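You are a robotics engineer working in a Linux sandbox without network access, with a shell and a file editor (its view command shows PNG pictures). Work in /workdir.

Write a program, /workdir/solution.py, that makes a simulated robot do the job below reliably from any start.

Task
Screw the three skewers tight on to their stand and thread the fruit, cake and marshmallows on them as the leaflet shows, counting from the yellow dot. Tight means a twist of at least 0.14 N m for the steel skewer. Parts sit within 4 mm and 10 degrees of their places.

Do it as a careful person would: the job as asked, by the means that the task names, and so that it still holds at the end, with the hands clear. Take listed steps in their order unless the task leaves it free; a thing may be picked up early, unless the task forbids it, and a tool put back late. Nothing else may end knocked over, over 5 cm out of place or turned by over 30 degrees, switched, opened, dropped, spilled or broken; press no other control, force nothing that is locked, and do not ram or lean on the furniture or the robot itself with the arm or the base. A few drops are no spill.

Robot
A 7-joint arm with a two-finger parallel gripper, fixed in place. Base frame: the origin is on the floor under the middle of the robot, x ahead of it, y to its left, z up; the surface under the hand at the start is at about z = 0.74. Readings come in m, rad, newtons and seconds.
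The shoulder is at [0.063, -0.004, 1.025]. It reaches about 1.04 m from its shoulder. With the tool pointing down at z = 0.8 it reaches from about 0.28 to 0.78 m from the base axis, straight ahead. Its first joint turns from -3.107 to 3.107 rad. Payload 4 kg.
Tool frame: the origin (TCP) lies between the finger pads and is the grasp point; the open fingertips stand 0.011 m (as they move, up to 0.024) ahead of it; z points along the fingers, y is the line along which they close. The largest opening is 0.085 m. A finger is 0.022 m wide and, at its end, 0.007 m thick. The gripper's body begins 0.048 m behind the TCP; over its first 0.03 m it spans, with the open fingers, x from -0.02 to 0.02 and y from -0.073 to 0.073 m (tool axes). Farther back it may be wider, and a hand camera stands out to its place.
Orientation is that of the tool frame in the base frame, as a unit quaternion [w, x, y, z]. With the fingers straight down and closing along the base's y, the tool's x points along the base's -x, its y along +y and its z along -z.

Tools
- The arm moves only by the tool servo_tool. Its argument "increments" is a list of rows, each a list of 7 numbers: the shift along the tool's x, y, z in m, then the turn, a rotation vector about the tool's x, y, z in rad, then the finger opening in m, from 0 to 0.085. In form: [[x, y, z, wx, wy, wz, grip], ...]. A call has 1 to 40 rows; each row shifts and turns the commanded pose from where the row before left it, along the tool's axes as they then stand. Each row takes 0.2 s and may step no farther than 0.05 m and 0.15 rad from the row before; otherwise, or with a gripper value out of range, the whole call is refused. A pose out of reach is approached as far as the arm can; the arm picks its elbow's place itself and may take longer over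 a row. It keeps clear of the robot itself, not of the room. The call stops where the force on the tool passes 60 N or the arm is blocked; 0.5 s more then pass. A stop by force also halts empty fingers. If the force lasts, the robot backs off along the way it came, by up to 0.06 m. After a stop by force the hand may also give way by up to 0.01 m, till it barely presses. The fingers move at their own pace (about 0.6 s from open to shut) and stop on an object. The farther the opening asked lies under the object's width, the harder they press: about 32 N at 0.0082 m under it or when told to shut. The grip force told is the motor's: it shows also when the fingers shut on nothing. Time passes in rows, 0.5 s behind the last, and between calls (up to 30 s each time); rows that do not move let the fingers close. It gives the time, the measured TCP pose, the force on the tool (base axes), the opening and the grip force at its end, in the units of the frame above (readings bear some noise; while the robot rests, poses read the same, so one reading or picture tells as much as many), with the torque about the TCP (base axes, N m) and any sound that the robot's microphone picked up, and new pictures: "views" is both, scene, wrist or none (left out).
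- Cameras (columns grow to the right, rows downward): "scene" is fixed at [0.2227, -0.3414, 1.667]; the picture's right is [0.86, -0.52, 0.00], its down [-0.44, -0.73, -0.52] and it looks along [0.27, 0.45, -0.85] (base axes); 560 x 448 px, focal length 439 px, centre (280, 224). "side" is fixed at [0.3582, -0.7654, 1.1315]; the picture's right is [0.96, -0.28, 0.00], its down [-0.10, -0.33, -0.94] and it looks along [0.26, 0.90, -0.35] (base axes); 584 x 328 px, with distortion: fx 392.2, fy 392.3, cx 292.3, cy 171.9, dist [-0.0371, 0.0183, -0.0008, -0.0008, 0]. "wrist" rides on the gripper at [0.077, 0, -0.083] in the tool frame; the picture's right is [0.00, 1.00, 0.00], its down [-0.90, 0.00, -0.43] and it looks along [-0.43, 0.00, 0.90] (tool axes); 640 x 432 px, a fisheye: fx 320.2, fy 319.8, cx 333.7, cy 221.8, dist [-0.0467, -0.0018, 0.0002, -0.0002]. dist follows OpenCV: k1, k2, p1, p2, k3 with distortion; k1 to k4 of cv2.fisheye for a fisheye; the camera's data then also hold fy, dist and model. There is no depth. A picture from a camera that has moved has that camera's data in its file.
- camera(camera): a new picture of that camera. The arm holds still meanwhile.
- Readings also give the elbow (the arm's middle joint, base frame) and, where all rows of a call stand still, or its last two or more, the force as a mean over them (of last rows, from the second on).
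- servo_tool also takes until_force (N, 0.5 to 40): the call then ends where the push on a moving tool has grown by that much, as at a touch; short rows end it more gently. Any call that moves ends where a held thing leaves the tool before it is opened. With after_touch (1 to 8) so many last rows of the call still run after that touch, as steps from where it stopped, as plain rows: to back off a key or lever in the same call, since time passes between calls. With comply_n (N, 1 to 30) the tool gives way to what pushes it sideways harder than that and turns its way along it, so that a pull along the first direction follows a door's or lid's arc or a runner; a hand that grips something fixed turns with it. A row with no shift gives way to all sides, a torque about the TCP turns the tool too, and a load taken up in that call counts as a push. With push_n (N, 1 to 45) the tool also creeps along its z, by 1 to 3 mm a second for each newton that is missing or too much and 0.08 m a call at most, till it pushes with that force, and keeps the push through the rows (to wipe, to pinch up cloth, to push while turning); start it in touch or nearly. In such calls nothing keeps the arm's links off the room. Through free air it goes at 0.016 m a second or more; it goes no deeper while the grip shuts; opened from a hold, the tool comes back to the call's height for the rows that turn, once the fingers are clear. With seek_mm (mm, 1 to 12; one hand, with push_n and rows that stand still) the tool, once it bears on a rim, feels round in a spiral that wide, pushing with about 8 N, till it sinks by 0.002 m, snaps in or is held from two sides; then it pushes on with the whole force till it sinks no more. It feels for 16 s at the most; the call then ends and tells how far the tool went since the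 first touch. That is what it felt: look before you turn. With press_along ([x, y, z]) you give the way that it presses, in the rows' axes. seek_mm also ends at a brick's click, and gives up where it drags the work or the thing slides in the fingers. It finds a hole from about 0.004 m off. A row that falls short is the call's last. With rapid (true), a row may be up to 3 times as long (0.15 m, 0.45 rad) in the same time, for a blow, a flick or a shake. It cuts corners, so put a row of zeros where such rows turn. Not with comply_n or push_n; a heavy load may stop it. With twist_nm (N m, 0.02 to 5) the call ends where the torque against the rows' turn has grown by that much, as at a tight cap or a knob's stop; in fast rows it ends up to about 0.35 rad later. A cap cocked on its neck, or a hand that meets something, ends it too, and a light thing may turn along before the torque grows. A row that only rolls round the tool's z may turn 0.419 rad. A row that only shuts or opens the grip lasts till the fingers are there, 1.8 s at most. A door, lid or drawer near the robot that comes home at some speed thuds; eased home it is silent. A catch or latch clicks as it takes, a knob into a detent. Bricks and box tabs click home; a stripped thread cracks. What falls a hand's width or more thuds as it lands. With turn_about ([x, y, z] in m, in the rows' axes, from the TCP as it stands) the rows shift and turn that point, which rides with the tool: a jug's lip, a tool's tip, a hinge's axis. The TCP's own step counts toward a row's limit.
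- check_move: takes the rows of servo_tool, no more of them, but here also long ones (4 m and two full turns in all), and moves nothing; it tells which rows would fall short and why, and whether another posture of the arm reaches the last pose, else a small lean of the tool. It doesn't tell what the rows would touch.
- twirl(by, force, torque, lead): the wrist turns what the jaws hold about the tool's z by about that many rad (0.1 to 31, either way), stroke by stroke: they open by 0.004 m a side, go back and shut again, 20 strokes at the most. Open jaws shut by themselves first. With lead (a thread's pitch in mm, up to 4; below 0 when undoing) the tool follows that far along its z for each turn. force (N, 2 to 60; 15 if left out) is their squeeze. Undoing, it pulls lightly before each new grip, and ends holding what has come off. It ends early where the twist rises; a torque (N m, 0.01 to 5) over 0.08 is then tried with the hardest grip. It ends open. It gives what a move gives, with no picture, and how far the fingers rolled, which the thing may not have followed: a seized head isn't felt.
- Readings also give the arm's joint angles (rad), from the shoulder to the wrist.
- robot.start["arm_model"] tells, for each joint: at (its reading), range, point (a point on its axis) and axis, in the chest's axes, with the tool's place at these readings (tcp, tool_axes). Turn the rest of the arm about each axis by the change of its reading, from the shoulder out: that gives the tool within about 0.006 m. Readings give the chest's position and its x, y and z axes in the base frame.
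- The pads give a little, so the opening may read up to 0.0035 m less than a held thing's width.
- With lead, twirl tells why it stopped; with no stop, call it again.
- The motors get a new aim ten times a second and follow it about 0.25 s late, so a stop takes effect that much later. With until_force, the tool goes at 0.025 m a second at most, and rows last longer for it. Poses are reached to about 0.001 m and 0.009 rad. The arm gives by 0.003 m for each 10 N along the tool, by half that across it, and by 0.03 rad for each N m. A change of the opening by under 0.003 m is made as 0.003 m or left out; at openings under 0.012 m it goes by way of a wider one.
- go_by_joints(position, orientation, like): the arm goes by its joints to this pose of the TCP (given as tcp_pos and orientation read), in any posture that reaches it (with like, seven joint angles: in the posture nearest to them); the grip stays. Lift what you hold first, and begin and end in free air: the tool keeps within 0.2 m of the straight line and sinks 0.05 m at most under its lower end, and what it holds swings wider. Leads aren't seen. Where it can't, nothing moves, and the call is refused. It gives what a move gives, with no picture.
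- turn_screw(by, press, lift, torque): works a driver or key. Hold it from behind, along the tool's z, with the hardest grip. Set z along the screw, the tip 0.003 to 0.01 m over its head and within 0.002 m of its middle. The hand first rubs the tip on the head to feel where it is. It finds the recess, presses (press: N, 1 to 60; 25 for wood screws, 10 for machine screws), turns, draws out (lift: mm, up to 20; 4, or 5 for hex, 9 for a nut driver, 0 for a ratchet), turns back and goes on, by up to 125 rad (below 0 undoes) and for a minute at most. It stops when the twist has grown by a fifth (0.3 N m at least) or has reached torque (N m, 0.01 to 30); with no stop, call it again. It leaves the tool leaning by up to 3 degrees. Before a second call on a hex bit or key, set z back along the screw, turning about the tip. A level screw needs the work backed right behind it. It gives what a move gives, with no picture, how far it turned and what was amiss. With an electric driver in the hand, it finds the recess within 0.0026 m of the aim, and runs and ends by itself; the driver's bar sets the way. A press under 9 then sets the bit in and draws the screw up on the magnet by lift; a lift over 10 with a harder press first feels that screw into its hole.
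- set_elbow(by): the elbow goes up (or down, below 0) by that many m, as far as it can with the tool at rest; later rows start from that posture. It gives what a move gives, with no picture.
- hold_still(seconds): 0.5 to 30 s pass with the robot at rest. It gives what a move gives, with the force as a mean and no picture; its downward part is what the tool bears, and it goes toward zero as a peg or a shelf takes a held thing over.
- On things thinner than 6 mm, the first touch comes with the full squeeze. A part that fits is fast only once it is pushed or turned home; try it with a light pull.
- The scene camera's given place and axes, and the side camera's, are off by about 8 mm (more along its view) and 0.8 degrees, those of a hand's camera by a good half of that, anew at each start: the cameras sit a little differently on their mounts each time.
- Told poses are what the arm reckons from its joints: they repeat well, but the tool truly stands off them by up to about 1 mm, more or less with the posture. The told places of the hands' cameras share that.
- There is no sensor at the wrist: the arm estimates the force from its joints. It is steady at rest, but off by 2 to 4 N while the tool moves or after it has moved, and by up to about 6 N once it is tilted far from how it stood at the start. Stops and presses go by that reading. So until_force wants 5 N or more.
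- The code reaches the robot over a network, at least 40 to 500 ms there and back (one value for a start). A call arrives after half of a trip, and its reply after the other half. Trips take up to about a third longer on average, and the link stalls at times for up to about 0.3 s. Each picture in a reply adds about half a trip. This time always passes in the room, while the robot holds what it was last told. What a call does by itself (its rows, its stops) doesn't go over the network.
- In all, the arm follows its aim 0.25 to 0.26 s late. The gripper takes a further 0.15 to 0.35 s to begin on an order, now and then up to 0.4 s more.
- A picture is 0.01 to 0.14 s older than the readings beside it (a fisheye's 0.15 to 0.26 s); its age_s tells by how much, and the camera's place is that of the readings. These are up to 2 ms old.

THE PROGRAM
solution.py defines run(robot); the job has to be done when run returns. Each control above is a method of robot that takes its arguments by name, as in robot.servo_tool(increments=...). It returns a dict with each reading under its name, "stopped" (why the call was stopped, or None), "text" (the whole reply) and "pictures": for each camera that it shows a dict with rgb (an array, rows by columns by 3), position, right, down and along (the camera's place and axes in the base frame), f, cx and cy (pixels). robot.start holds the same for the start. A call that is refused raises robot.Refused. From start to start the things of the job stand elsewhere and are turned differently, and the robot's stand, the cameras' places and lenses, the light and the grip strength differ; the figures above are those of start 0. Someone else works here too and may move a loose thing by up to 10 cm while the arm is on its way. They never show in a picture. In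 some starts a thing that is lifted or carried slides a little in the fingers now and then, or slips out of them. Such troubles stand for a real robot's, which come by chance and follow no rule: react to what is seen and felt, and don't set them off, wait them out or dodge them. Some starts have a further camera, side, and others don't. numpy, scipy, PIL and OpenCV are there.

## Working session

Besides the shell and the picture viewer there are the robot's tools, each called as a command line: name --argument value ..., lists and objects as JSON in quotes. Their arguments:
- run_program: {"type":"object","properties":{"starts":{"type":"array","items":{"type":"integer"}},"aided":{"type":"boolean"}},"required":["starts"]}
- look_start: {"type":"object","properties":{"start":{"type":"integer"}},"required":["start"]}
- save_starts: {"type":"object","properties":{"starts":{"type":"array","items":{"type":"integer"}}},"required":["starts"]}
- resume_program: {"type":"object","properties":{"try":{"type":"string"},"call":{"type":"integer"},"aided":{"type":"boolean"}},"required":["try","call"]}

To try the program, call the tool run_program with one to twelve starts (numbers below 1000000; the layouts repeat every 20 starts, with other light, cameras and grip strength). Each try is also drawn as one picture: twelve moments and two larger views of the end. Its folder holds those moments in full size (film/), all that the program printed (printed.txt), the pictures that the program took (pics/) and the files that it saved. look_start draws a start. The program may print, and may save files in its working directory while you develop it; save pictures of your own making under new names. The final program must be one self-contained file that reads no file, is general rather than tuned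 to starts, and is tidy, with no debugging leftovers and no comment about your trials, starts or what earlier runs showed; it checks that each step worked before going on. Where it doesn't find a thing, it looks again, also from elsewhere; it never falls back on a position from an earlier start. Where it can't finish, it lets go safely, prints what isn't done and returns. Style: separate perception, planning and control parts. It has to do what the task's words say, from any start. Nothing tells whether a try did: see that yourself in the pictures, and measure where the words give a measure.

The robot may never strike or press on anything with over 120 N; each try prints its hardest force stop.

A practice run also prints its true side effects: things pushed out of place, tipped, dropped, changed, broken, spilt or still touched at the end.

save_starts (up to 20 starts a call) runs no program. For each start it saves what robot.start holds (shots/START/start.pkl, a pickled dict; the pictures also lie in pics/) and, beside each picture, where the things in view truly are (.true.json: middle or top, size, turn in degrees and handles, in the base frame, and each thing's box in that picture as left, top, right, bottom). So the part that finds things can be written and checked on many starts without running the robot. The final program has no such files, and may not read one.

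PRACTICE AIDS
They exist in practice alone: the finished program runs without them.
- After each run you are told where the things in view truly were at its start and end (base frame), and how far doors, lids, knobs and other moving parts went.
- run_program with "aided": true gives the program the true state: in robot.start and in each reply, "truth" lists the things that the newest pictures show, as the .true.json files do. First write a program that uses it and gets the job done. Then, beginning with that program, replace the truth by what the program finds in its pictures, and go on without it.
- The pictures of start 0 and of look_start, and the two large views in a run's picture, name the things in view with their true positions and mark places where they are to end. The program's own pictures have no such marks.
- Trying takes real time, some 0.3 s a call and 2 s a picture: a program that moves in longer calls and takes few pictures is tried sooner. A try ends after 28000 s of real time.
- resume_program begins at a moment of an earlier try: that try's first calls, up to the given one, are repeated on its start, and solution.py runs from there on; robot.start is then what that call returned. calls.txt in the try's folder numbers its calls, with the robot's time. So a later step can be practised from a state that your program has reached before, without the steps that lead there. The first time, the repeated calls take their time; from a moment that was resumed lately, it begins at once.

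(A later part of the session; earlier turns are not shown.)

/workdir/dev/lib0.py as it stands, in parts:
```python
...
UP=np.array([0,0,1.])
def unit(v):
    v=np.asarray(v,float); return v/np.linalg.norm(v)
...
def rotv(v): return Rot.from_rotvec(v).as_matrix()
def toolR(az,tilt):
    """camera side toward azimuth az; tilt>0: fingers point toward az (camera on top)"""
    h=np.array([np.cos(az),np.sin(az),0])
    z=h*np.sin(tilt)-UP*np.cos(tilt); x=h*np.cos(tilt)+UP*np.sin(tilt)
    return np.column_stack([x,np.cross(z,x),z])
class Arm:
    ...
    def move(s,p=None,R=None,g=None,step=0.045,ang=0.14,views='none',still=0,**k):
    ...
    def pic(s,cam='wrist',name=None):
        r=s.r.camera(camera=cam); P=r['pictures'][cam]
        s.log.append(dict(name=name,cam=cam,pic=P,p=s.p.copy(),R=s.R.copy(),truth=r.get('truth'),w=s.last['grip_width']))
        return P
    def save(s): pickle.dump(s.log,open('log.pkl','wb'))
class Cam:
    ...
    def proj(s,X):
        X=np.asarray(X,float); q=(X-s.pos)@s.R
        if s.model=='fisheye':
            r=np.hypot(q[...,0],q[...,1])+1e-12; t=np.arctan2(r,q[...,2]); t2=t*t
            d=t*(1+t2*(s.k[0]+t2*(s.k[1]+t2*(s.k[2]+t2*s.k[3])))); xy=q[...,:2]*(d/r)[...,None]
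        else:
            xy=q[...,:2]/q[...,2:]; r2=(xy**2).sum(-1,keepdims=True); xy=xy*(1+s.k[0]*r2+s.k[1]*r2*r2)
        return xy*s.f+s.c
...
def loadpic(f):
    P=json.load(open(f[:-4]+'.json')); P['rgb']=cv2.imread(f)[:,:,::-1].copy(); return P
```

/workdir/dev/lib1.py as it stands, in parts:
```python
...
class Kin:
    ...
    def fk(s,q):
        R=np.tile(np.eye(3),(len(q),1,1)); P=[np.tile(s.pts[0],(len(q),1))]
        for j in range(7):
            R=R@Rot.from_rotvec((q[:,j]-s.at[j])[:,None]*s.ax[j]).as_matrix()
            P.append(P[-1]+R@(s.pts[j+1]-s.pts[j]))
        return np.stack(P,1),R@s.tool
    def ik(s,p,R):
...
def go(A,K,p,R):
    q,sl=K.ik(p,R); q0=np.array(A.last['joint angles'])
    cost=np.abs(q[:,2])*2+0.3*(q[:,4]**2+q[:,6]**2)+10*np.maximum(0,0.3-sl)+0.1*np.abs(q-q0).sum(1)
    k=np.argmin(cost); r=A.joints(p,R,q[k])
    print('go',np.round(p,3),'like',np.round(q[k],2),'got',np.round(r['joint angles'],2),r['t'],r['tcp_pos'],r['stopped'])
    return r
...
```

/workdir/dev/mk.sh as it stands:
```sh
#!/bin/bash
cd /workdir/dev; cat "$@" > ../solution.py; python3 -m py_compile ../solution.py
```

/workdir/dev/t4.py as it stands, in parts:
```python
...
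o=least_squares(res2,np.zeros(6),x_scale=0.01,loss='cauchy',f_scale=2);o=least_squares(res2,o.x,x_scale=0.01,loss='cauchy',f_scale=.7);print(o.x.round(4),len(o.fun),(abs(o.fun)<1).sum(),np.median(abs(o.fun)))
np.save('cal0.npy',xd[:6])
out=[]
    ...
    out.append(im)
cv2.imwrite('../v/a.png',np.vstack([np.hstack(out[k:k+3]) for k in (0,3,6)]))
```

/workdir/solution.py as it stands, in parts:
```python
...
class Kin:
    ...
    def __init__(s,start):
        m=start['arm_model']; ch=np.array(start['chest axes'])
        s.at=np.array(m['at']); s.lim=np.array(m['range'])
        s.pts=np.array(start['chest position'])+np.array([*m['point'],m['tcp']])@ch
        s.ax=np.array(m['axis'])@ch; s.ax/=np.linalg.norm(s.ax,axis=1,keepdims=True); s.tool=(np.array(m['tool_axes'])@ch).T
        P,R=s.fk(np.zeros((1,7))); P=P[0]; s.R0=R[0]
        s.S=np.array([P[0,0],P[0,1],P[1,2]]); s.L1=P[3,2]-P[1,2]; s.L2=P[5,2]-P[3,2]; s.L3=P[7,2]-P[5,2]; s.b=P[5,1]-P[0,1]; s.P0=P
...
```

View /workdir/v/a.png

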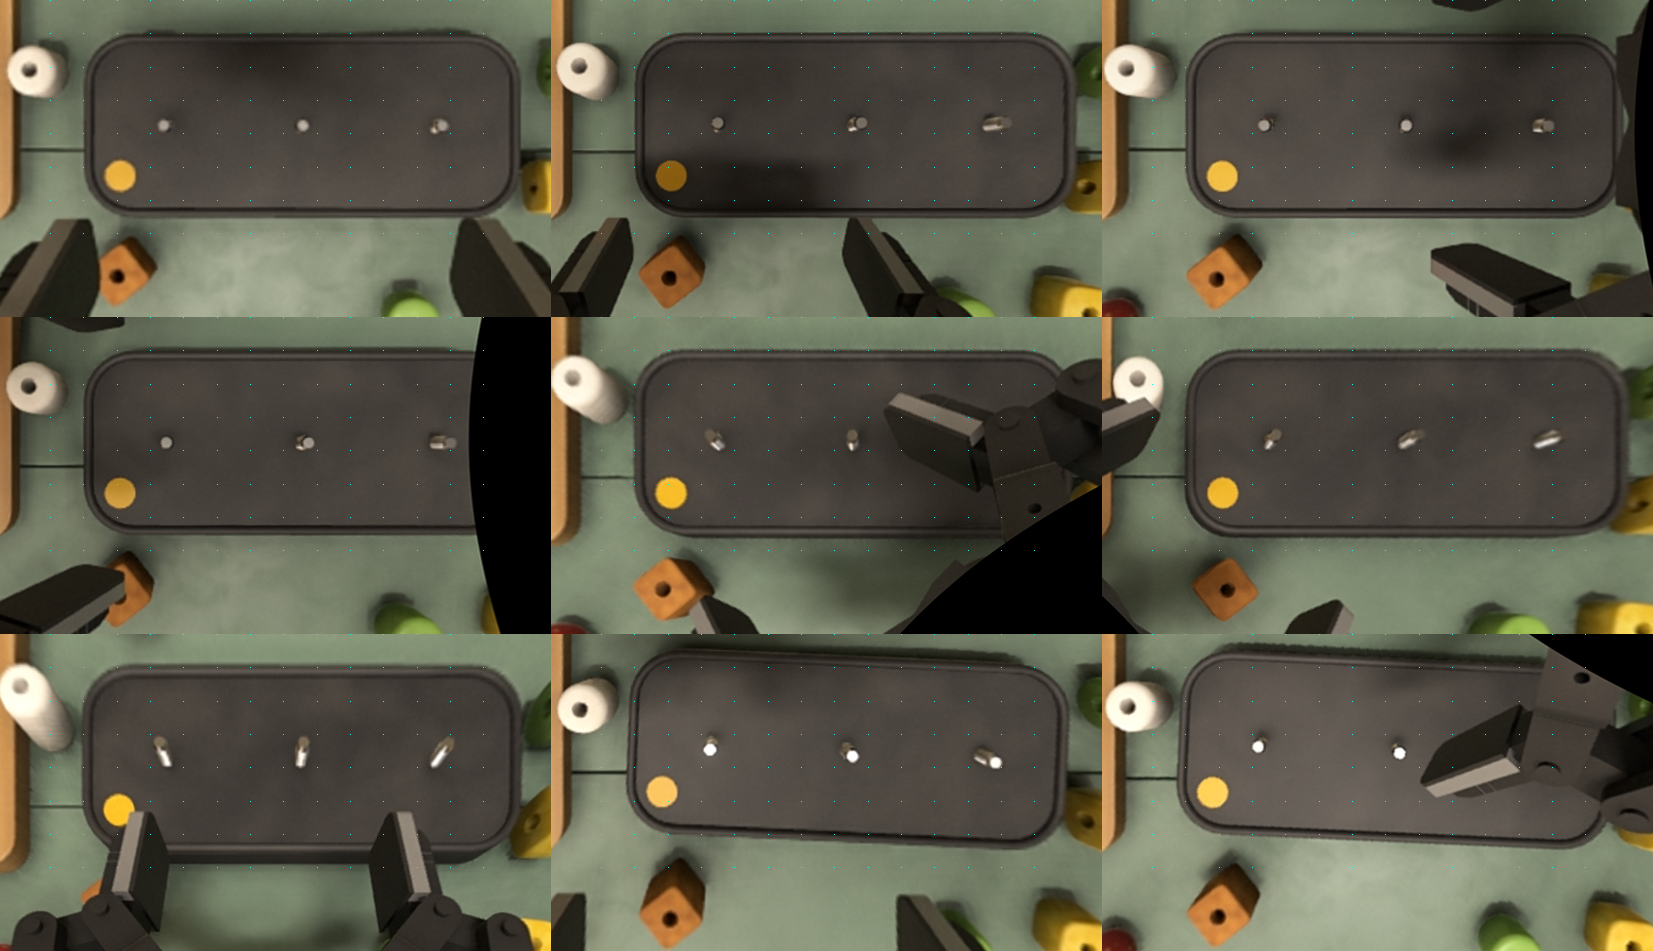

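```bash
cd /workdir/dev
cat > t5.py <<'EOF'
exec(open('lib0.py').read())
x=np.load('cal0.npy')
c=Cam(loadpic('../runs/002_start0/pics/018_wrist.png')); c.pos=c.pos+c.R@x[:3]; c.R=c.R@rotv(x[3:6])
out=[]
for z in (0.755,0.743):
    y,xx=np.meshgrid(np.arange(0.18,-0.03,-0.00015),np.arange(0.81,0.70,-0.0002))
    y,xx=np.meshgrid(np.arange(0.18,-0.03,-0.0002),np.arange(0.81,0.70,-0.0002))
    uv=c.proj(np.stack([xx,y,0*y+z],-1)).astype(np.float32); im=cv2.remap(c.rgb[:,:,::-1],uv[...,0],uv[...,1],cv2.INTER_CUBIC)
    for v in np.arange(0.71,0.81,0.01):
        cv2.putText(im,f'{v:.2f}',(0,int((0.81-v)/0.0002)),0,0.4,(0,255,255))
        for w in np.arange(-0.02,0.18,0.01): cv2.circle(im,(int(round((0.18-w)/0.0002)),int(round((0.81-v)/0.0002))),1,(255,255,0))
    for w in np.arange(-0.02,0.18,0.02): cv2.putText(im,f'{w:.2f}',(int((0.18-w)/0.0002),12),0,0.4,(0,255,255))
    out.append(im)
cv2.imwrite('../v/a.png',np.vstack(out))
EOF
python3 t5.py
```

```text
(no output)
```

View /workdir/v/a.png

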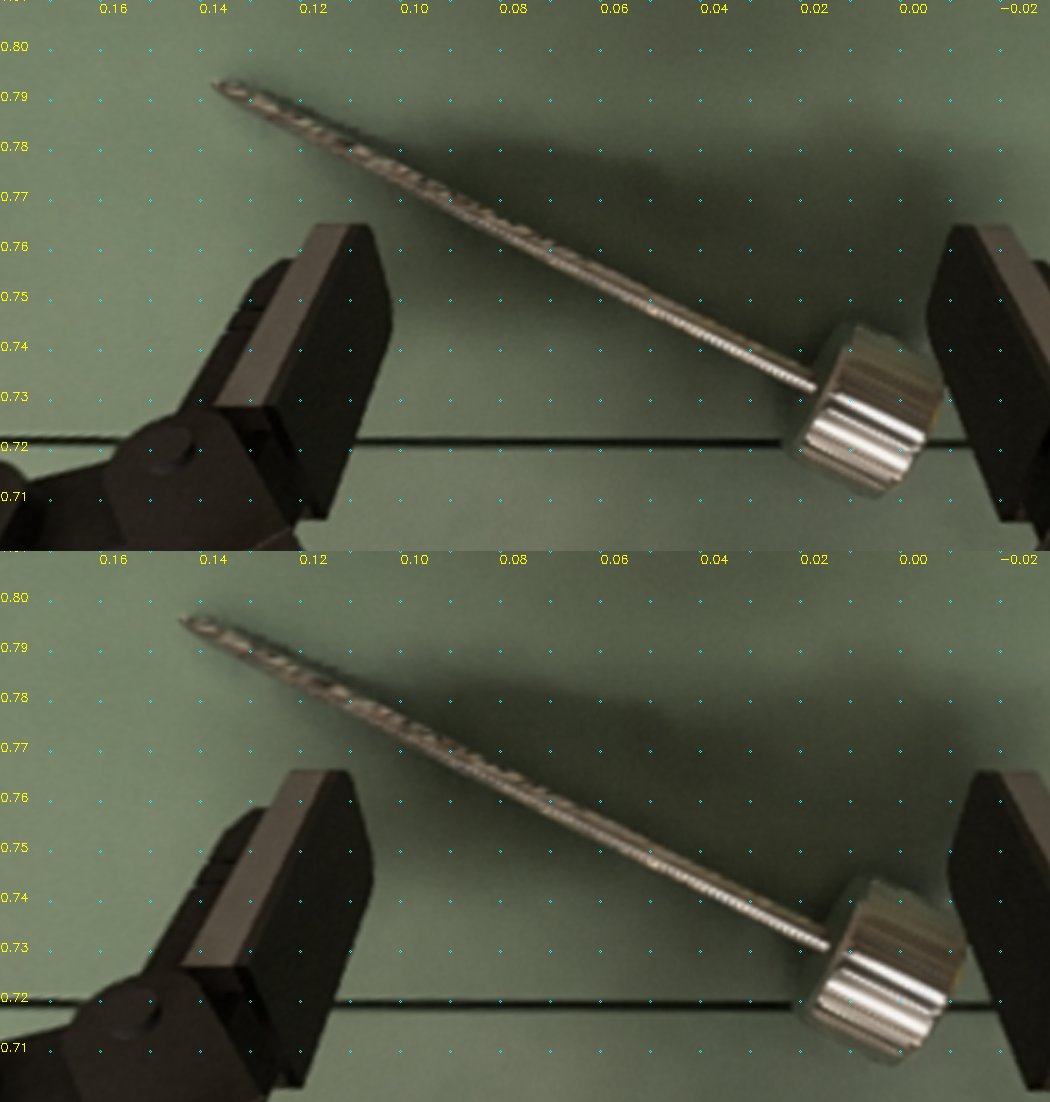

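```bash
cd /workdir/dev && cat > e5.py <<'EOF'
def brief(r): return ' | '.join(l for l in r['text'].split('\n') if not l.startswith(('chest','joint','elbow','orient')))
def run(robot):
    A=Arm(robot);K=Kin(robot.start)
    d=unit([0.443,0.892,-0.087]); B=np.array([0.762,0.072,0.749])-0.081*d
    phi=np.radians(70); n=unit(UP-d*d[2]); n=rotv(d*np.radians(-10))@n; print(n)
    z=-(np.cos(phi)*d+np.sin(phi)*n); x=np.sin(phi)*d-np.cos(phi)*n; R=np.column_stack([x,np.cross(z,x),z])
    p=B+0.039*d-0.02*z
    go(A,K,p+[0,0,0.1],R); A.move(g=0.018,still=2); A.pic()
    r=A.move(p,R,step=0.02);print(brief(r)); A.pic()
    r=A.move(p,R,g=0,still=4);print(brief(r))
    r=A.move(p+[0,0,0.15],R,step=0.02);print(brief(r));A.pic()
    R=toolR(0,phi); stud=np.array([0.585,0.148,0.766]); off=0.039*UP-0.02*R[:,2]
    go(A,K,stud+off+[0.0,0,0.12],R); A.pic();A.pic('side')
    A.move(stud+off+[0.03,0,0.015],R,step=0.02,still=1); A.pic();A.pic('side')
    for dx,dy in [(0.0,0.0),(0.002,0),(-0.002,0),(0,0.002),(0,-0.002),(0.004,0),(-0.004,0),(0,0.004),(0,-0.004),(0,0)]:
        A.move(stud+off+[dx,dy,0.008],R,step=0.02,still=2)
        r=A.move(stud+off+[dx,dy,-0.012],R,step=0.002,until_force=5); print(dx,dy,np.round(A.p-off-stud,4),r['force'],r['stopped'])
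        A.pic()
        if (dx,dy)!=(0,0) or len(A.log)<10: A.move(A.p+[0,0,0.012],R)
    A.pic('side');A.pic('scene')
    A.save()
EOF
./mk.sh lib0.py lib1.py e5.py
```

```text
(no output)
```

run_program --starts '[0]' --aided true

```text
start 0: the program crashed; ended at 18 s after 9 calls; force stops 0; side effects: kebab rod0 is still touched; picture: runs/008_start0/film.png
truly, at the start (base frame, m): cake cube middle [0.469, 0.501, 0.753], turned -101.0 degrees; cored strawberry middle [0.461, 0.331, 0.754], turned 178.0 degrees; marshmallow middle [0.762, 0.425, 0.753], turned -11.0 degrees; pineapple chunk middle [0.722, -0.044, 0.75], turned -49.0 degrees; melon round middle [0.617, -0.008, 0.755], turned 3.0 degrees; pineapple chunk middle [0.475, 0.015, 0.75], turned 82.0 degrees; cake cube middle [0.498, 0.257, 0.753], turned 128.0 degrees; melon round middle [0.468, 0.084, 0.751], turned -33.0 degrees; marshmallow middle [0.617, 0.308, 0.753], turned 176.0 degrees; cored strawberry middle [0.518, 0.564, 0.754], turned 80.0 degrees; melon round middle [0.491, -0.125, 0.751], turned 60.0 degrees; marshmallow middle [0.463, 0.397, 0.753], turned 141.0 degrees; cake cube middle [0.527, 0.428, 0.765], turned -4.0 degrees; cored strawberry middle [0.698, 0.253, 0.754], turned -166.0 degrees; pineapple chunk middle [0.549, 0.002, 0.755], turned 180.0 degrees; steel skewer middle [0.762, 0.072, 0.749], turned -8.0 degrees
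truly, at the end (base frame, m): cake cube middle [0.469, 0.501, 0.753], turned -101.0 degrees; cored strawberry middle [0.461, 0.331, 0.754], turned 178.0 degrees; marshmallow middle [0.762, 0.425, 0.753], turned -11.0 degrees; pineapple chunk middle [0.722, -0.044, 0.75], turned -49.0 degrees; melon round middle [0.617, -0.008, 0.755], turned 3.0 degrees; pineapple chunk middle [0.475, 0.015, 0.75], turned 82.0 degrees; cake cube middle [0.498, 0.257, 0.753], turned 128.0 degrees; melon round middle [0.468, 0.084, 0.751], turned -33.0 degrees; marshmallow middle [0.617, 0.308, 0.753], turned 176.0 degrees; cored strawberry middle [0.518, 0.564, 0.754], turned 80.0 degrees; melon round middle [0.491, -0.125, 0.751], turned 60.0 degrees; marshmallow middle [0.463, 0.397, 0.753], turned 141.0 degrees; cake cube middle [0.527, 0.428, 0.765], turned -4.0 degrees; cored strawberry middle [0.698, 0.253, 0.754], turned -166.0 degrees; pineapple chunk middle [0.549, 0.002, 0.755], turned 180.0 degrees; steel skewer middle [0.76, 0.072, 0.898], turned -12.0 degrees
[-0.11740455  0.15399491  0.98107173]
go [0.744 0.044 0.87 ] like [0.26 1.31 0.   0.22 0.45 1.76 0.88] got [0.26 1.31 0.02 0.21 0.43 1.77 0.9 ] 5.1 [0.7442, 0.0437, 0.8706] None
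t: 10.1 | tcp_pos: [0.744, 0.0432, 0.77] | force: [-0.3, -0.8, -0.4] | wrist_torque: [0.1, 0.13, -0.05] | grip_width: 0.0185 | gripper_force: 0.0
t: 12.7 | tcp_pos: [0.7441, 0.0432, 0.7713] | force: [-0.6, -0.7, -0.8] | mean force: [-0.67, -0.67, -0.4] | wrist_torque: [-0.04, -0.04, -0.08] | grip_width: 0.0048 | gripper_force: 29.5
t: 17.2 | tcp_pos: [0.7416, 0.0437, 0.9199] | force: [1.1, -0.3, -2.5] | wrist_torque: [0.1, 0.2, -0.06] | grip_width: 0.0048 | gripper_force: 29.8
Traceback (most recent call last):
  File "solution.py", line 129, in run
    go(A,K,stud+off+[0.0,0,0.12],R); A.pic();A.pic('side')
    ~~^^^^^^^^^^^^^^^^^^^^^^^^^^^^^
  File "solution.py", line 110, in go
    k=np.argmin(cost); r=A.joints(p,R,q[k])
                         ~~~~~~~~^^^^^^^^^^
  File "solution.py", line 38, in joints
    return s.upd(s.r.go_by_joints(position=list(map(float,p)),orientation=R2q(R),**k))
                 ~~~~~~~~~~~~~~~~^^^^^^^^^^^^^^^^^^^^^^^^^^^^^^^^^^^^^^^^^^^^^^^^^^^^
Refused: it found no way there; nothing moved
```

```bash
cd /workdir/dev && sed -i 's/R=toolR(0,phi)/R=toolR(-0.6,phi)/' e5.py && ./mk.sh lib0.py lib1.py e5.py
```

```text
(no output)
```

run_program --starts '[0]' --aided true

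```text
start 0: the program crashed; ended at 18 s after 9 calls; force stops 0; side effects: kebab rod0 is still touched; picture: runs/009_start0/film.png
truly, at the start (base frame, m): cake cube middle [0.469, 0.501, 0.753], turned -101.0 degrees; cored strawberry middle [0.461, 0.331, 0.754], turned 178.0 degrees; marshmallow middle [0.762, 0.425, 0.753], turned -11.0 degrees; pineapple chunk middle [0.722, -0.044, 0.75], turned -49.0 degrees; melon round middle [0.617, -0.008, 0.755], turned 3.0 degrees; pineapple chunk middle [0.475, 0.015, 0.75], turned 82.0 degrees; cake cube middle [0.498, 0.257, 0.753], turned 128.0 degrees; melon round middle [0.468, 0.084, 0.751], turned -33.0 degrees; marshmallow middle [0.617, 0.308, 0.753], turned 176.0 degrees; cored strawberry middle [0.518, 0.564, 0.754], turned 80.0 degrees; melon round middle [0.491, -0.125, 0.751], turned 60.0 degrees; marshmallow middle [0.463, 0.397, 0.753], turned 141.0 degrees; cake cube middle [0.527, 0.428, 0.765], turned -4.0 degrees; cored strawberry middle [0.698, 0.253, 0.754], turned -166.0 degrees; pineapple chunk middle [0.549, 0.002, 0.755], turned 180.0 degrees; steel skewer middle [0.762, 0.072, 0.749], turned -8.0 degrees
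truly, at the end (base frame, m): cake cube middle [0.469, 0.501, 0.753], turned -101.0 degrees; cored strawberry middle [0.461, 0.331, 0.754], turned 178.0 degrees; marshmallow middle [0.762, 0.425, 0.753], turned -11.0 degrees; pineapple chunk middle [0.722, -0.044, 0.75], turned -49.0 degrees; melon round middle [0.617, -0.008, 0.755], turned 3.0 degrees; pineapple chunk middle [0.475, 0.015, 0.75], turned 82.0 degrees; cake cube middle [0.498, 0.257, 0.753], turned 128.0 degrees; melon round middle [0.468, 0.084, 0.751], turned -33.0 degrees; marshmallow middle [0.617, 0.308, 0.753], turned 176.0 degrees; cored strawberry middle [0.518, 0.564, 0.754], turned 80.0 degrees; melon round middle [0.491, -0.125, 0.751], turned 60.0 degrees; marshmallow middle [0.463, 0.397, 0.753], turned 141.0 degrees; cake cube middle [0.527, 0.428, 0.765], turned -4.0 degrees; cored strawberry middle [0.698, 0.253, 0.754], turned -166.0 degrees; pineapple chunk middle [0.549, 0.002, 0.755], turned 180.0 degrees; steel skewer middle [0.759, 0.072, 0.9], turned -11.0 degrees
[-0.11740455  0.15399491  0.98107173]
go [0.744 0.044 0.87 ] like [0.26 1.31 0.   0.22 0.45 1.76 0.88] got [0.26 1.31 0.02 0.21 0.43 1.77 0.9 ] 5.1 [0.7442, 0.0437, 0.8706] None
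t: 10.2 | tcp_pos: [0.7445, 0.0433, 0.7708] | force: [-0.3, -0.8, -0.4] | wrist_torque: [0.07, 0.09, -0.16] | grip_width: 0.0185 | gripper_force: 0.0
t: 12.7 | tcp_pos: [0.7439, 0.0432, 0.7701] | force: [-0.3, -0.6, -0.3] | mean force: [-0.34, -0.56, -0.2] | wrist_torque: [-0.03, 0.03, -0.04] | grip_width: 0.0048 | gripper_force: 29.5
t: 16.9 | tcp_pos: [0.7414, 0.0432, 0.9195] | force: [0.9, -0.1, -2.1] | wrist_torque: [0.02, 0.29, -0.04] | grip_width: 0.0048 | gripper_force: 29.8
Traceback (most recent call last):
  File "solution.py", line 129, in run
    go(A,K,stud+off+[0.0,0,0.12],R); A.pic();A.pic('side')
    ~~^^^^^^^^^^^^^^^^^^^^^^^^^^^^^
  File "solution.py", line 110, in go
    k=np.argmin(cost); r=A.joints(p,R,q[k])
                         ~~~~~~~~^^^^^^^^^^
  File "solution.py", line 38, in joints
    return s.upd(s.r.go_by_joints(position=list(map(float,p)),orientation=R2q(R),**k))
                 ~~~~~~~~~~~~~~~~^^^^^^^^^^^^^^^^^^^^^^^^^^^^^^^^^^^^^^^^^^^^^^^^^^^^
Refused: it found no way there; nothing moved
```

```bash
cd /workdir/dev && cat > t3.py <<'EOF'
exec(open('lib0.py').read());exec(open('lib1.py').read())
st=pickle.load(open('/workdir/shots/0/start.pkl','rb'));K=Kin(st)
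def path(a,b):
    q=np.linspace(a,b,9);P,R=K.fk(q);print((P[:,7]).round(3).T)
path([0.87,1.21,0.01,2.51,-0.81,-1.63,-0.44],[0.4,0.79,0.03,1.24,-0.04,1.16,-0.36])
q,sl=K.ik([0.57,0.16,0.93],toolR(-0.6,1.22));print(q.round(2)[[0,5]],sl.round(2))
path([0.26,1.25,0.02,0.21,0.43,1.77,0.9],q[5])
EOF
python3 t3.py
```

```text
[[0.497 0.514 0.527 0.539 0.551 0.563 0.574 0.582 0.583]
 [0.167 0.189 0.23  0.276 0.311 0.325 0.313 0.276 0.218]
 [0.811 0.739 0.691 0.671 0.676 0.703 0.745 0.802 0.872]]
[[ 0.87  0.78  0.    1.95  1.51  1.21 -2.7 ]
 [ 0.87  0.78  0.    1.95 -1.63 -1.21  0.44]] [0.35 0.38 0.35 0.44 0.36 0.58 0.58 0.58 0.58 0.42]
[[0.752 0.781 0.779 0.766 0.756 0.746 0.721 0.664 0.57 ]
 [0.048 0.19  0.333 0.442 0.495 0.483 0.411 0.295 0.16 ]
 [0.913 0.864 0.848 0.86  0.88  0.89  0.889 0.893 0.93 ]]
```

```bash
mkdir -p /workdir/src && cd /workdir/src && cat > a_geom.py <<'EOF'
"""Screw three skewers on to their stand and thread fruit, cake and marshmallows on them.

Parts: geometry, perception (hand camera), planning (arm, grasps, routes), control, the job.
Lengths are in m, angles in rad, places in the robot's base frame unless said otherwise.
"""
import itertools
from dataclasses import dataclass, field, replace

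import cv2
import numpy as np
from scipy import ndimage
from scipy.optimize import least_squares
from scipy.spatial.transform import Rotation

# ======================================================================================
# Geometry
# ======================================================================================

UP = np.array([0.0, 0.0, 1.0])


def unit(v):
    v = np.asarray(v, float)
    return v / (np.linalg.norm(v, axis=-1, keepdims=True) + 1e-12)


def wrap(angle, period=2 * np.pi):
    return (angle + period / 2) % period - period / 2


def turn(vector):
    """Rotation matrix (or a stack of them) of a rotation vector."""
    return Rotation.from_rotvec(vector).as_matrix()


def turn_between(a, b):
    """Rotation vector, in the axes of a, that turns frame a into frame b."""
    return Rotation.from_matrix(a.T @ b).as_rotvec()


def about(axis, angle):
    """Rotation matrices about the x, y or z axis (0, 1, 2) for any array of angles."""
    angle = np.asarray(angle, float)
    return turn(angle.reshape(-1, 1) * np.eye(3)[axis]).reshape(angle.shape + (3, 3))


def heading(azimuth):
    return np.array([np.cos(azimuth), np.sin(azimuth), 0.0])


def frame_along(axis, hint=(1.0, 0.0, 0.0)):
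    """A frame whose z is the axis and whose x lies as near the hint as it can."""
    z = unit(axis)
    if abs(z @ unit(hint)) > 0.99:
        hint = np.eye(3)[np.argmin(np.abs(z))]
    y = unit(np.cross(z, hint))
    return np.column_stack([np.cross(y, z), y, z])


@dataclass
class Pose:
    p: np.ndarray
    R: np.ndarray = field(default_factory=lambda: np.eye(3))

    def __matmul__(self, other):
        return Pose(self.p + self.R @ other.p, self.R @ other.R)

    def inverse(self):
        return Pose(-self.R.T @ self.p, self.R.T)

    def apply(self, points):
        return np.asarray(points) @ self.R.T + self.p

    def local(self, points):
        return (np.asarray(points) - self.p) @ self.R

    def shifted(self, by):
        return Pose(self.p + by, self.R)

    def nudged(self, step):
        """Shifted by step[:3] and turned by step[3:], both in the base's axes."""
        return Pose(self.p + step[:3], turn(step[3:6]) @ self.R)

    @property
    def axis(self):
        return self.R[:, 2]


def tool_axes(azimuth, lean):
    """Fingers down, the camera's side toward the azimuth; then the fingers lean that way."""
    return about(2, azimuth) @ about(1, -lean) @ np.diag([1.0, -1.0, -1.0])


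@dataclass
class Solid:
    """A prism along its z with rounded corners and edges; all things are made of these."""
    pose: Pose
    half: tuple
    corner: float = 0.0
    edge: float = 0.0

    def distance(self, points):
        q = np.abs(self.pose.local(points)) - self.half
        side = _corner_distance(q[..., 0], q[..., 1], self.corner)
        return _corner_distance(side, q[..., 2], self.edge)


def _corner_distance(a, b, radius):
    a, b = a + radius, b + radius
    outside = np.hypot(np.maximum(a, 0), np.maximum(b, 0))
    return outside + np.minimum(np.maximum(a, b), 0) - radius


def cylinder(start, end, radius, edge=0.0):
    start, end = np.asarray(start, float), np.asarray(end, float)
    half = (radius, radius, np.linalg.norm(end - start) / 2)
    return Solid(Pose((start + end) / 2, frame_along(end - start)), half, radius, edge)


EOF
cat > c_plan1.py <<'EOF'
# ======================================================================================
# Planning
# ======================================================================================

class Kinematics:
    """The arm as a chain of turning joints, with its inverse in closed form."""

    SWIVELS = np.array([0.0, 0.35, -0.35, 0.7, -0.7])

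    def __init__(self, start):
        model, chest = start["arm_model"], np.array(start["chest axes"])
        self.readings = np.array(model["at"])
        self.limits = np.array(model["range"])
        self.points = start["chest position"] + np.array([*model["point"], model["tcp"]]) @ chest
        self.axes = unit(np.array(model["axis"]) @ chest)
        self.tool = (np.array(model["tool_axes"]) @ chest).T
        (upright,), (self.upright_tool,) = self.forward(np.zeros((1, 7)))
        self.shoulder = np.array([*upright[0, :2], upright[1, 2]])
        self.upper, self.fore, self.hand = np.diff(upright[[1, 3, 5, 7], 2])

    def forward(self, q):
        """Places of the seven joints and the TCP, and the tool's axes, for rows of angles."""
        R = np.eye(3)
        places = [np.tile(self.points[0], (len(q), 1))]
        for j in range(7):
            R = R @ turn((q[:, [j]] - self.readings[j]) * self.axes[j])
            places.append(places[-1] + R @ (self.points[j + 1] - self.points[j]))
        return np.stack(places, 1), R @ self.tool

    def pose(self, q):
        places, R = self.forward(q[None])
        return Pose(places[0, -1], R[0])

    def postures(self, p, R):
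        """Elbow-up joint angles (..., 10, 7) for tool poses, and their room to the joints' ends."""
        p, R = p[..., None, :], R[..., None, :, :]
        d = p - self.hand * R[..., 2] - self.shoulder
        cos4 = ((d * d).sum(-1) - self.upper ** 2 - self.fore ** 2) / (2 * self.upper * self.fore)
        q4, q3 = np.broadcast_arrays(np.arccos(np.clip(cos4, -1, 1)), self.SWIVELS)
        out, up = self.fore * np.sin(q4), self.upper + self.fore * np.cos(q4)
        ahead, aside = out * np.cos(q3), -out * np.sin(q3)
        q2 = np.arccos(np.clip(d[..., 2] / np.hypot(ahead, up), -1, 1)) - np.arctan2(ahead, up)
        q1 = wrap(np.arctan2(d[..., 1], d[..., 0])
                  - np.arctan2(aside, ahead * np.cos(q2) + up * np.sin(q2)))
        forearm = about(2, q1) @ about(1, q2) @ about(2, -q3) @ about(1, q4)
        W = np.swapaxes(forearm, -1, -2) @ R @ self.upright_tool.T
        q5 = -np.arctan2(W[..., 1, 2], W[..., 0, 2])
        q6 = np.arccos(np.clip(W[..., 2, 2], -1, 1))
        q7 = -np.arctan2(W[..., 2, 1], -W[..., 2, 0])
        arm = [q1, q2, q3, q4]
        q = np.concatenate([np.stack(arm + [q5, q6, q7], -1),
                            np.stack(arm + [wrap(q5 + np.pi), -q6, wrap(q7 + np.pi)], -1)], -2)
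        return q, np.minimum(q - self.limits[:, 0], self.limits[:, 1] - q).min(-1)

    def strain(self, q):
        """How awkward postures are: near a joint's end, stretched, or with the elbow swung out."""
        room = np.minimum(q - self.limits[:, 0], self.limits[:, 1] - q)
        wanted = np.array([0.3, 0.3, 0.3, 0.25, 0.7, 0.3, 0.7])
        tight = 12 * np.maximum(1 - room / wanted, 0) ** 2
        stretched = 4 * np.maximum(0.7 - q[..., 3], 0)
        cost = (tight.sum(-1) + stretched + 1.5 * np.abs(q[..., 2])
                + 0.15 * (q[..., 4] ** 2 + q[..., 6] ** 2) + 2 * np.maximum(np.abs(q[..., 0]) - 1.4, 0))
        return np.where((room.min(-1) > 0.04) & (q[..., 3] > 0.22), cost, np.inf)

    def ease(self, p, R, lift=0.0):
        """Least strain of tool poses that also have to rise by lift, and the raised posture."""
        low, high = self.postures(p, R)[0], self.postures(p + lift * UP, R)[0]
        cost = np.maximum(self.strain(low), self.strain(high))
        best = np.argmin(cost, -1)[..., None]
        return (np.take_along_axis(cost, best, -1)[..., 0],
                np.take_along_axis(high, best[..., None], -2)[..., 0, :])


def fingertip(opening):
    """How far the fingertips stand ahead of the TCP."""
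    return np.sqrt(0.057 ** 2 - (opening / 2 - 0.006) ** 2) - 0.033


def balls(radius, xs, ys, zs):
    return np.array([(*c, radius) for c in itertools.product(xs, ys, zs)])


def chain(radius, start, end, count):
    return np.column_stack([np.linspace(start, end, count), np.full(count, radius)])


def pad_balls(opening):
    """Balls (x, y, z, radius; tool frame) that fill the two fingers."""
    y, z = opening / 2, fingertip(opening)
    side = np.vstack([
        balls(0.0005, (-0.0105, 0, 0.0105), (y + 0.0005, y + 0.0065), (z - 0.0005,)),
        balls(0.0035, (-0.0075, 0, 0.0075), (y + 0.0035,), z - np.linspace(0.0035, 0.034, 6)),
        balls(0.004, (-0.007, 0, 0.007), (y + 0.010,), z - np.linspace(0.010, 0.032, 4))])
    return np.vstack([side, side * (1, -1, 1, 1)])


def body_balls(opening):
    """Balls that fill the rest of the hand: linkage, body, cable box, cameras and wrist."""
    y, z = opening / 2, fingertip(opening)
    crank = (0.060 + 0.07 * opening, -0.066 - 0.25 * opening)
    side = np.vstack(
        [chain(0.007, (x, y + 0.007, z - 0.044), (x, 0.015, -0.068), 4) for x in (-0.0125, 0, 0.0125)]
        + [chain(0.008, (x, y + 0.024, z - 0.048), (x, *crank), 5) for x in (-0.007, 0.007)]
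        + [balls(0.013, (0,), (0.04,), (-0.078,))])
    ring = [(0.028 * np.cos(a), 0.028 * np.sin(a), -0.099, 0.011) for a in np.arange(10) * np.pi / 5]
    return np.vstack([
        side, side * (1, -1, 1, 1), ring,
        balls(0.008, (-0.012, 0, 0.012), (-0.012, 0, 0.012), (-0.056,)),
        balls(0.020, (0,), (-0.015, 0.015), (-0.075,)),
        balls(0.010, (-0.045,), (-0.010, 0.010), (-0.086, -0.099, -0.112)),
        balls(0.011, (0,), (-0.009, 0.009), (0,))[[0, 1] * 4]
        + np.repeat([(0.074, 0, -0.098, 0), (0.088, 0, -0.091, 0),
                     (0.079, 0, -0.108, 0), (0.093, 0, -0.101, 0)], 2, 0),
        chain(0.008, (0.040, 0, -0.122), (0.068, 0, -0.108), 4),
        balls(0.015, (0.050, 0.072), (-0.035, -0.012, 0.012, 0.035), (-0.150,)),
        chain(0.041, (0, 0, -0.130), (0, 0, -0.190), 4),
        chain(0.050, (0, 0, -0.220), (0, 0, -0.280), 3),
        [(0, 0, -0.310, 0.065)]])


def hand_balls(opening):
    return np.vstack([pad_balls(opening), body_balls(opening)])


def gap(centres, radii, solids, enough=0.1):
    """Least distance from each set of balls (..., n, 3) to the solids, capped at enough."""
    flat = centres.reshape(-1, 3)
    radii = np.broadcast_to(radii, centres.shape[:-1]).ravel()
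    least = np.full(len(flat), enough)
    for solid in solids:
        reach = np.abs(solid.pose.R) @ solid.half + enough
        near = np.flatnonzero(flat[:, 2] - radii < solid.pose.p[2] + reach[2])
        near = near[(np.abs(flat[near, :2] - solid.pose.p[:2]) < reach[:2] + radii[near, None]).all(1)]
        least[near] = np.minimum(least[near], solid.distance(flat[near]) - radii[near])
    return least.reshape(centres.shape[:-1]).min(-1)


def tool_gap(p, R, shape, solids, enough=0.1):
    """The gap of balls given in the tool frame, at one tool pose or a stack of them."""
    centres = p[..., None, :] + shape[:, :3] @ np.swapaxes(R, -1, -2)
    return gap(centres, shape[:, 3], solids, enough)


class Router:
    """Finds ways in joint space that keep arm, hand and load clear of the solids."""

    MARGIN = 0.03

    def __init__(self, kinematics):
        self.kinematics = kinematics
        self.random = np.random.default_rng(0)

    def gaps(self, q, shape, solids):
        places, R = self.kinematics.forward(q)
        links = np.concatenate([np.linspace(places[:, a], places[:, b], 6, axis=1)
                                for a, b in ((1, 3), (3, 5))], 1)
        hand = tool_gap(places[:, -1], R, shape, solids, 2 * self.MARGIN)
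        column = np.linalg.norm(places[:, -1, :2] - self.kinematics.shoulder[:2], axis=1) - 0.22
        return np.minimum(np.minimum(hand, column), gap(links, 0.06, solids, 2 * self.MARGIN))

    def sweep(self, a, b):
        """Postures from a to b, so close that the hand moves about a centimetre between them."""
        coarse, _ = self.kinematics.forward(np.linspace(a, b, 6))
        travel = np.linalg.norm(np.diff(coarse[:, -1], axis=0), axis=1).sum()
        return np.linspace(a, b, 3 + int((travel + 0.1 * np.abs(b - a)[4:].max()) / 0.012))

    def detours(self, start, goal):
        """Lists of postures to pass on the way, the plainest first."""
        yield []
        raise_arm = np.array([0, -1.0, 0, 0, 0, 0, 0])
        for by in (0.12, 0.25, 0.4, 0.6, 0.8):
            yield [(start + goal) / 2 + by * raise_arm]
            yield [start + by * raise_arm, goal + by * raise_arm]
            for share in (0.25, 0.75):
                yield [start + share * (goal - start) + by * raise_arm]
        for _ in range(120):
            yield [end + self.random.uniform(0.1, 0.7) * raise_arm + self.random.normal(0, 0.25, 7)
                   for end in (start, goal)]

    def route(self, start, goal, shape, solids):
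        """Postures to go through, in legs that the arm takes straight; None if there is no way."""
        first, last = self.gaps(np.array([start, goal]), shape, solids)
        origin, target = self.kinematics.pose(start).p, self.kinematics.pose(goal).p
        low, high = self.kinematics.limits.T
        for passes in self.detours(start, goal):
            stops = [start, *(np.clip(q, low + 0.1, high - 0.1) for q in passes), goal]
            sweeps = [self.sweep(a, b) for a, b in zip(stops, stops[1:])]
            q = np.vstack(sweeps)
            tcp = self.kinematics.forward(q)[0][:, -1]
            needed = np.minimum(first - 0.003 + 0.15 * np.linalg.norm(tcp - origin, axis=1),
                                last - 0.003 + 0.15 * np.linalg.norm(tcp - target, axis=1))
            if np.all(self.gaps(q, shape, solids) >= np.minimum(needed, self.MARGIN)):
                return [q for sweep in sweeps for q in self.legs(sweep)]
        return None

    def legs(self, sweep):
        """Splits a sweep until the TCP neither strays nor sinks much within a leg."""
        tcp = self.kinematics.forward(sweep)[0][:, -1]
        strays = np.linalg.norm(tcp - np.linspace(tcp[0], tcp[-1], len(tcp)), axis=1).max()
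        sinks = min(tcp[0, 2], tcp[-1, 2]) - tcp[:, 2].min()
        if strays < 0.12 and sinks < 0.025:
            return [sweep[-1]]
        middle = len(sweep) // 2
        return self.legs(sweep[:middle + 1]) + self.legs(sweep[middle:])


EOF
cat > d_ctrl.py <<'EOF'
# ======================================================================================
# Control
# ======================================================================================

class Setback(Exception):
    """A step did not work out; the job looks again and decides what to do next."""


class Arm:
    """Moves the hand and keeps its newest readings."""

    FELL_SHORT = "out of reach"

    def __init__(self, robot):
        self.robot = robot
        self.kinematics = Kinematics(robot.start)
        self.router = Router(self.kinematics)
        self.opening = min(robot.start["grip_width"], 0.085)
        self.note(robot.start)

    def note(self, reply):
        w, x, y, z = reply["orientation"]
        self.pose = Pose(np.array(reply["tcp_pos"]), Rotation.from_quat([x, y, z, w]).as_matrix())
        self.joints = np.array(reply["joint angles"])
        self.width, self.squeeze = reply["grip_width"], reply["gripper_force"]
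        self.reply = reply
        return reply

    def servo(self, rows, **options):
        rows = [[float(v) for v in row] for row in rows]
        return self.note(self.robot.servo_tool(increments=rows, views="none", **options))

    def rows_to(self, goal, step):
        shift, spin = goal.p - self.pose.p, turn_between(self.pose.R, goal.R)
        count = int(max(np.linalg.norm(shift) / step, np.linalg.norm(spin) / 0.1)) + 1
        return [[*(self.pose.R @ turn(spin * k / count)).T @ shift / count, *spin / count, self.opening]
                for k in range(count)]

    def slide(self, goal, step=0.02, **options):
        """Goes straight to a pose; gives why it stopped early, if it did."""
        rows = self.rows_to(goal, step)
        while rows:
            reply = self.servo(rows[:40], **options)
            rows = rows[40:]
            if reply["stopped"]:
                return reply["stopped"]
            if self.FELL_SHORT in reply["text"]:
                return self.FELL_SHORT
        return None

    def wait(self, seconds):
        return self.note(self.robot.hold_still(seconds=seconds))

    def set_opening(self, opening):
        self.opening = float(np.clip(opening, 0.0, 0.085))
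        return self.servo([[0, 0, 0, 0, 0, 0, self.opening]])

    def travel(self, goal, posture, solids, load=np.zeros((0, 4))):
        """Goes by the joints to a pose, round the solids; gives why it stopped early, if it did."""
        shape = np.vstack([hand_balls(self.width), load])
        stops = self.router.route(self.joints, posture, shape, solids)
        if stops is None:
            raise Setback("no clear way for the arm")
        for number, q in enumerate(stops, 1):
            pose = goal if number == len(stops) else self.kinematics.pose(q)
            x, y, z, w = Rotation.from_matrix(pose.R).as_quat().tolist()
            try:
                reply = self.note(self.robot.go_by_joints(
                    position=pose.p.tolist(), orientation=[w, x, y, z], like=q.tolist()))
            except self.robot.Refused as refusal:
                raise Setback(f"the arm refused a move ({refusal})") from None
            if reply["stopped"]:
                return reply["stopped"]
        return None


EOF
cd ../dev; cat > x0.py <<'EOF'
import pickle
def brief(r): return ' | '.join(l for l in r['text'].split('\n') if not l.startswith(('chest','joint','elbow','orient')))
LOG=[]
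def pic(A,cam='wrist',name=None):
    r=A.robot.camera(camera=cam); P=r['pictures'][cam]
    LOG.append(dict(name=name,cam=cam,pic=P,p=A.pose.p,R=A.pose.R,truth=r.get('truth'),w=A.width)); return r
def save(): pickle.dump(LOG,open('log.pkl','wb'))
TABLE=[Solid(Pose(np.array([0.75,0,0.69])),(0.5,1.2,0.05+0.03)),Solid(Pose(np.array([1.05,0,0.85])),(0.2,1.2,0.15))]
def go(A,p,R,solids=None,load=np.zeros((0,4))):
    p=np.array(p,float); c,q=A.kinematics.ease(p,R); s=A.travel(Pose(p,R),q,TABLE if solids is None else solids,load)
    print('go',p.round(3),'strain',c.round(2),q.round(2),A.reply['t'],(A.pose.p-p).round(4),s)
def mv(A,p=None,R=None,**k):
    s=A.slide(Pose(A.pose.p if p is None else np.array(p,float),A.pose.R if R is None else R),**k)
    if s: print('  slide:',s)
    return A.reply
EOF
cat > e5.py <<'EOF'
def run(robot):
    A=Arm(robot)
    d=unit([0.443,0.892,-0.087]); B=np.array([0.762,0.072,0.749])-0.081*d
    phi=np.radians(70); n=unit(UP-d*d[2]); n=turn(d*np.radians(-12))@n
    z=-(np.cos(phi)*d+np.sin(phi)*n); x=np.sin(phi)*d-np.cos(phi)*n; R=np.column_stack([x,np.cross(z,x),z])
    p=B+0.039*d-0.02*z
    go(A,p+[0,0,0.08],R); A.set_opening(0.018)
    r=mv(A,p,R);print(brief(r))
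    A.set_opening(0);r=A.wait(0.5);print(brief(r))
    r=mv(A,p+[-0.03,0,0.15],R);print(brief(r));pic(A)
    R=tool_axes(-0.6,phi); stud=np.array([0.585,0.148,0.766]); off=0.039*UP-0.02*R[:,2]
    a=np.array([np.sin(phi),0,-np.cos(phi)]);load=chain(0.015,[0,0,0.02]-0.03*a,[0,0,0.02]+0.12*a,8)
    go(A,stud+off+[0.0,0,0.10],R,load=load); pic(A);pic(A,'side')
    mv(A,stud+off+[-0.025,0.02,0.015],R); A.wait(0.5); pic(A);pic(A,'side')
    for k,(dx,dy) in enumerate([(0.0,0.0),(0.002,0),(-0.002,0),(0,0.002),(0,-0.002),(0.004,0),(-0.004,0),(0,0.004),(0,-0.004),(0,0)]):
        mv(A,stud+off+[dx,dy,0.008],R);A.wait(0.5);mv(A,stud+off+[dx,dy,0.008],R)
        r=mv(A,stud+off+[dx,dy,-0.012],R,step=0.002,until_force=5); print(dx,dy,np.round(A.pose.p-off-stud,4),r['force'])
        pic(A)
        if k<9: mv(A,A.pose.p+[0,0,0.012],R)
    pic(A,'side');pic(A,'scene')
    save()
EOF
cat > mkx.sh <<'EOF'
#!/bin/bash
cd /workdir; cat src/[a-d]_*.py dev/x0.py dev/$1 > solution.py; python3 -m py_compile solution.py
EOF
chmod +x mkx.sh; ./mkx.sh e5.py
```

```text
(no output)
```

run_program --starts '[0]' --aided true

```text
start 0: the program ran to its end; ended at 112 s after 77 calls; force stops 0; side effects: kebab rod0 is still touched; picture: runs/010_start0/film.png
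truly, at the start (base frame, m): cake cube middle [0.469, 0.501, 0.753], turned -101.0 degrees; cored strawberry middle [0.461, 0.331, 0.754], turned 178.0 degrees; marshmallow middle [0.762, 0.425, 0.753], turned -11.0 degrees; pineapple chunk middle [0.722, -0.044, 0.75], turned -49.0 degrees; melon round middle [0.617, -0.008, 0.755], turned 3.0 degrees; pineapple chunk middle [0.475, 0.015, 0.75], turned 82.0 degrees; cake cube middle [0.498, 0.257, 0.753], turned 128.0 degrees; melon round middle [0.468, 0.084, 0.751], turned -33.0 degrees; marshmallow middle [0.617, 0.308, 0.753], turned 176.0 degrees; cored strawberry middle [0.518, 0.564, 0.754], turned 80.0 degrees; melon round middle [0.491, -0.125, 0.751], turned 60.0 degrees; marshmallow middle [0.463, 0.397, 0.753], turned 141.0 degrees; cake cube middle [0.527, 0.428, 0.765], turned -4.0 degrees; cored strawberry middle [0.698, 0.253, 0.754], turned -166.0 degrees; pineapple chunk middle [0.549, 0.002, 0.755], turned 180.0 degrees; steel skewer middle [0.762, 0.072, 0.749], turned -8.0 degrees
truly, at the end (base frame, m): cake cube middle [0.469, 0.501, 0.753], turned -101.0 degrees; cored strawberry middle [0.461, 0.331, 0.754], turned 178.0 degrees; marshmallow middle [0.762, 0.425, 0.753], turned -11.0 degrees; pineapple chunk middle [0.722, -0.044, 0.75], turned -49.0 degrees; melon round middle [0.617, -0.008, 0.755], turned 3.0 degrees; pineapple chunk middle [0.475, 0.015, 0.75], turned 82.0 degrees; cake cube middle [0.498, 0.257, 0.753], turned 128.0 degrees; melon round middle [0.468, 0.084, 0.751], turned -33.0 degrees; marshmallow middle [0.617, 0.308, 0.753], turned 176.0 degrees; cored strawberry middle [0.518, 0.564, 0.754], turned 80.0 degrees; melon round middle [0.491, -0.125, 0.751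], turned 60.0 degrees; marshmallow middle [0.463, 0.397, 0.753], turned 141.0 degrees; cake cube middle [0.527, 0.428, 0.765], turned -4.0 degrees; cored strawberry middle [0.698, 0.253, 0.754], turned -166.0 degrees; pineapple chunk middle [0.549, 0.002, 0.755], turned 180.0 degrees; steel skewer middle [0.584, 0.149, 0.846], turned 179.0 degrees
force: [-0.6, -0.7, 0.7] | mean force: [-0.51, -0.73, 0.74] | wrist_torque: [0.16, -0.06, 0.13] | grip_width: 0.0048 | gripper_force: 29.6
t: 14.8 | tcp_pos: [0.7139, 0.0445, 0.9196] | force: [-1.1, -0.1, -1.9] | wrist_torque: [0.0, -0.04, 0.0] | grip_width: 0.0048 | gripper_force: 29.5
go [0.569 0.159 0.912] strain 0.41 [ 0.88  0.82  0.    1.95 -1.61 -1.21  0.39] 27.8 [ 0.0003 -0.0001  0.0005] None
  slide: stopped in row 6: the force on the tool changed by as much as was asked; the commanded pose now lies on the row's line, as far along as the tool got
0.0 0.0 [-0.0005 -0.0003  0.0009] [-0.5, -0.5, 2.1]
  slide: stopped in row 10: the force on the tool changed by as much as was asked; the commanded pose now lies on the row's line, as far along as the tool got
0.002 0 [ 0.001   0.0016 -0.0061] [-2.1, -0.2, 1.4]
  slide: stopped in row 6: the force on the tool changed by as much as was asked; the commanded pose now lies on the row's line, as far along as the tool got
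-0.002 0 [-0.0015 -0.      0.0011] [0.3, -0.9, 1.0]
  slide: stopped in row 9: the force on the tool changed by as much as was asked; the commanded pose now lies on the row's line, as far along as the tool got
0 0.002 [ 0.0008  0.0016 -0.0059] [1.7, -2.1, 1.9]
  slide: stopped in row 7: the force on the tool changed by as much as was asked; the commanded pose now lies on the row's line, as far along as the tool got
0 -0.002 [-0.0002 -0.002   0.0013] [0.2, -0.8, 2.3]
  slide: stopped in row 6: the force on the tool changed by as much as was asked; the commanded pose now lies on the row's line, as far along as the tool got
0.004 0 [ 0.0041 -0.0001  0.0016] [-0.6, -0.6, 1.0]
  slide: stopped in row 6: the force on the tool changed by as much as was asked; the commanded pose now lies on the row's line, as far along as the tool got
-0.004 0 [-0.0037 -0.      0.0014] [-0.2, -0.2, 1.4]
  slide: stopped in row 7: the force on the tool changed by as much as was asked; the commanded pose now lies on the row's line, as far along as the tool got
0 0.004 [-0.0008  0.0036  0.0002] [0.8, -2.8, -0.3]
  slide: stopped in row 6: the force on the tool changed by as much as was asked; the commanded pose now lies on the row's line, as far along as the tool got
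0 -0.004 [-0.0001 -0.004   0.0012] [0.3, -0.4, 0.8]
  slide: stopped in row 7: the force on the tool changed by as much as was asked; the commanded pose now lies on the row's line, as far along as the tool got
0 0 [-0.0002  0.0009 -0.0006] [0.3, -1.0, -1.9]
```

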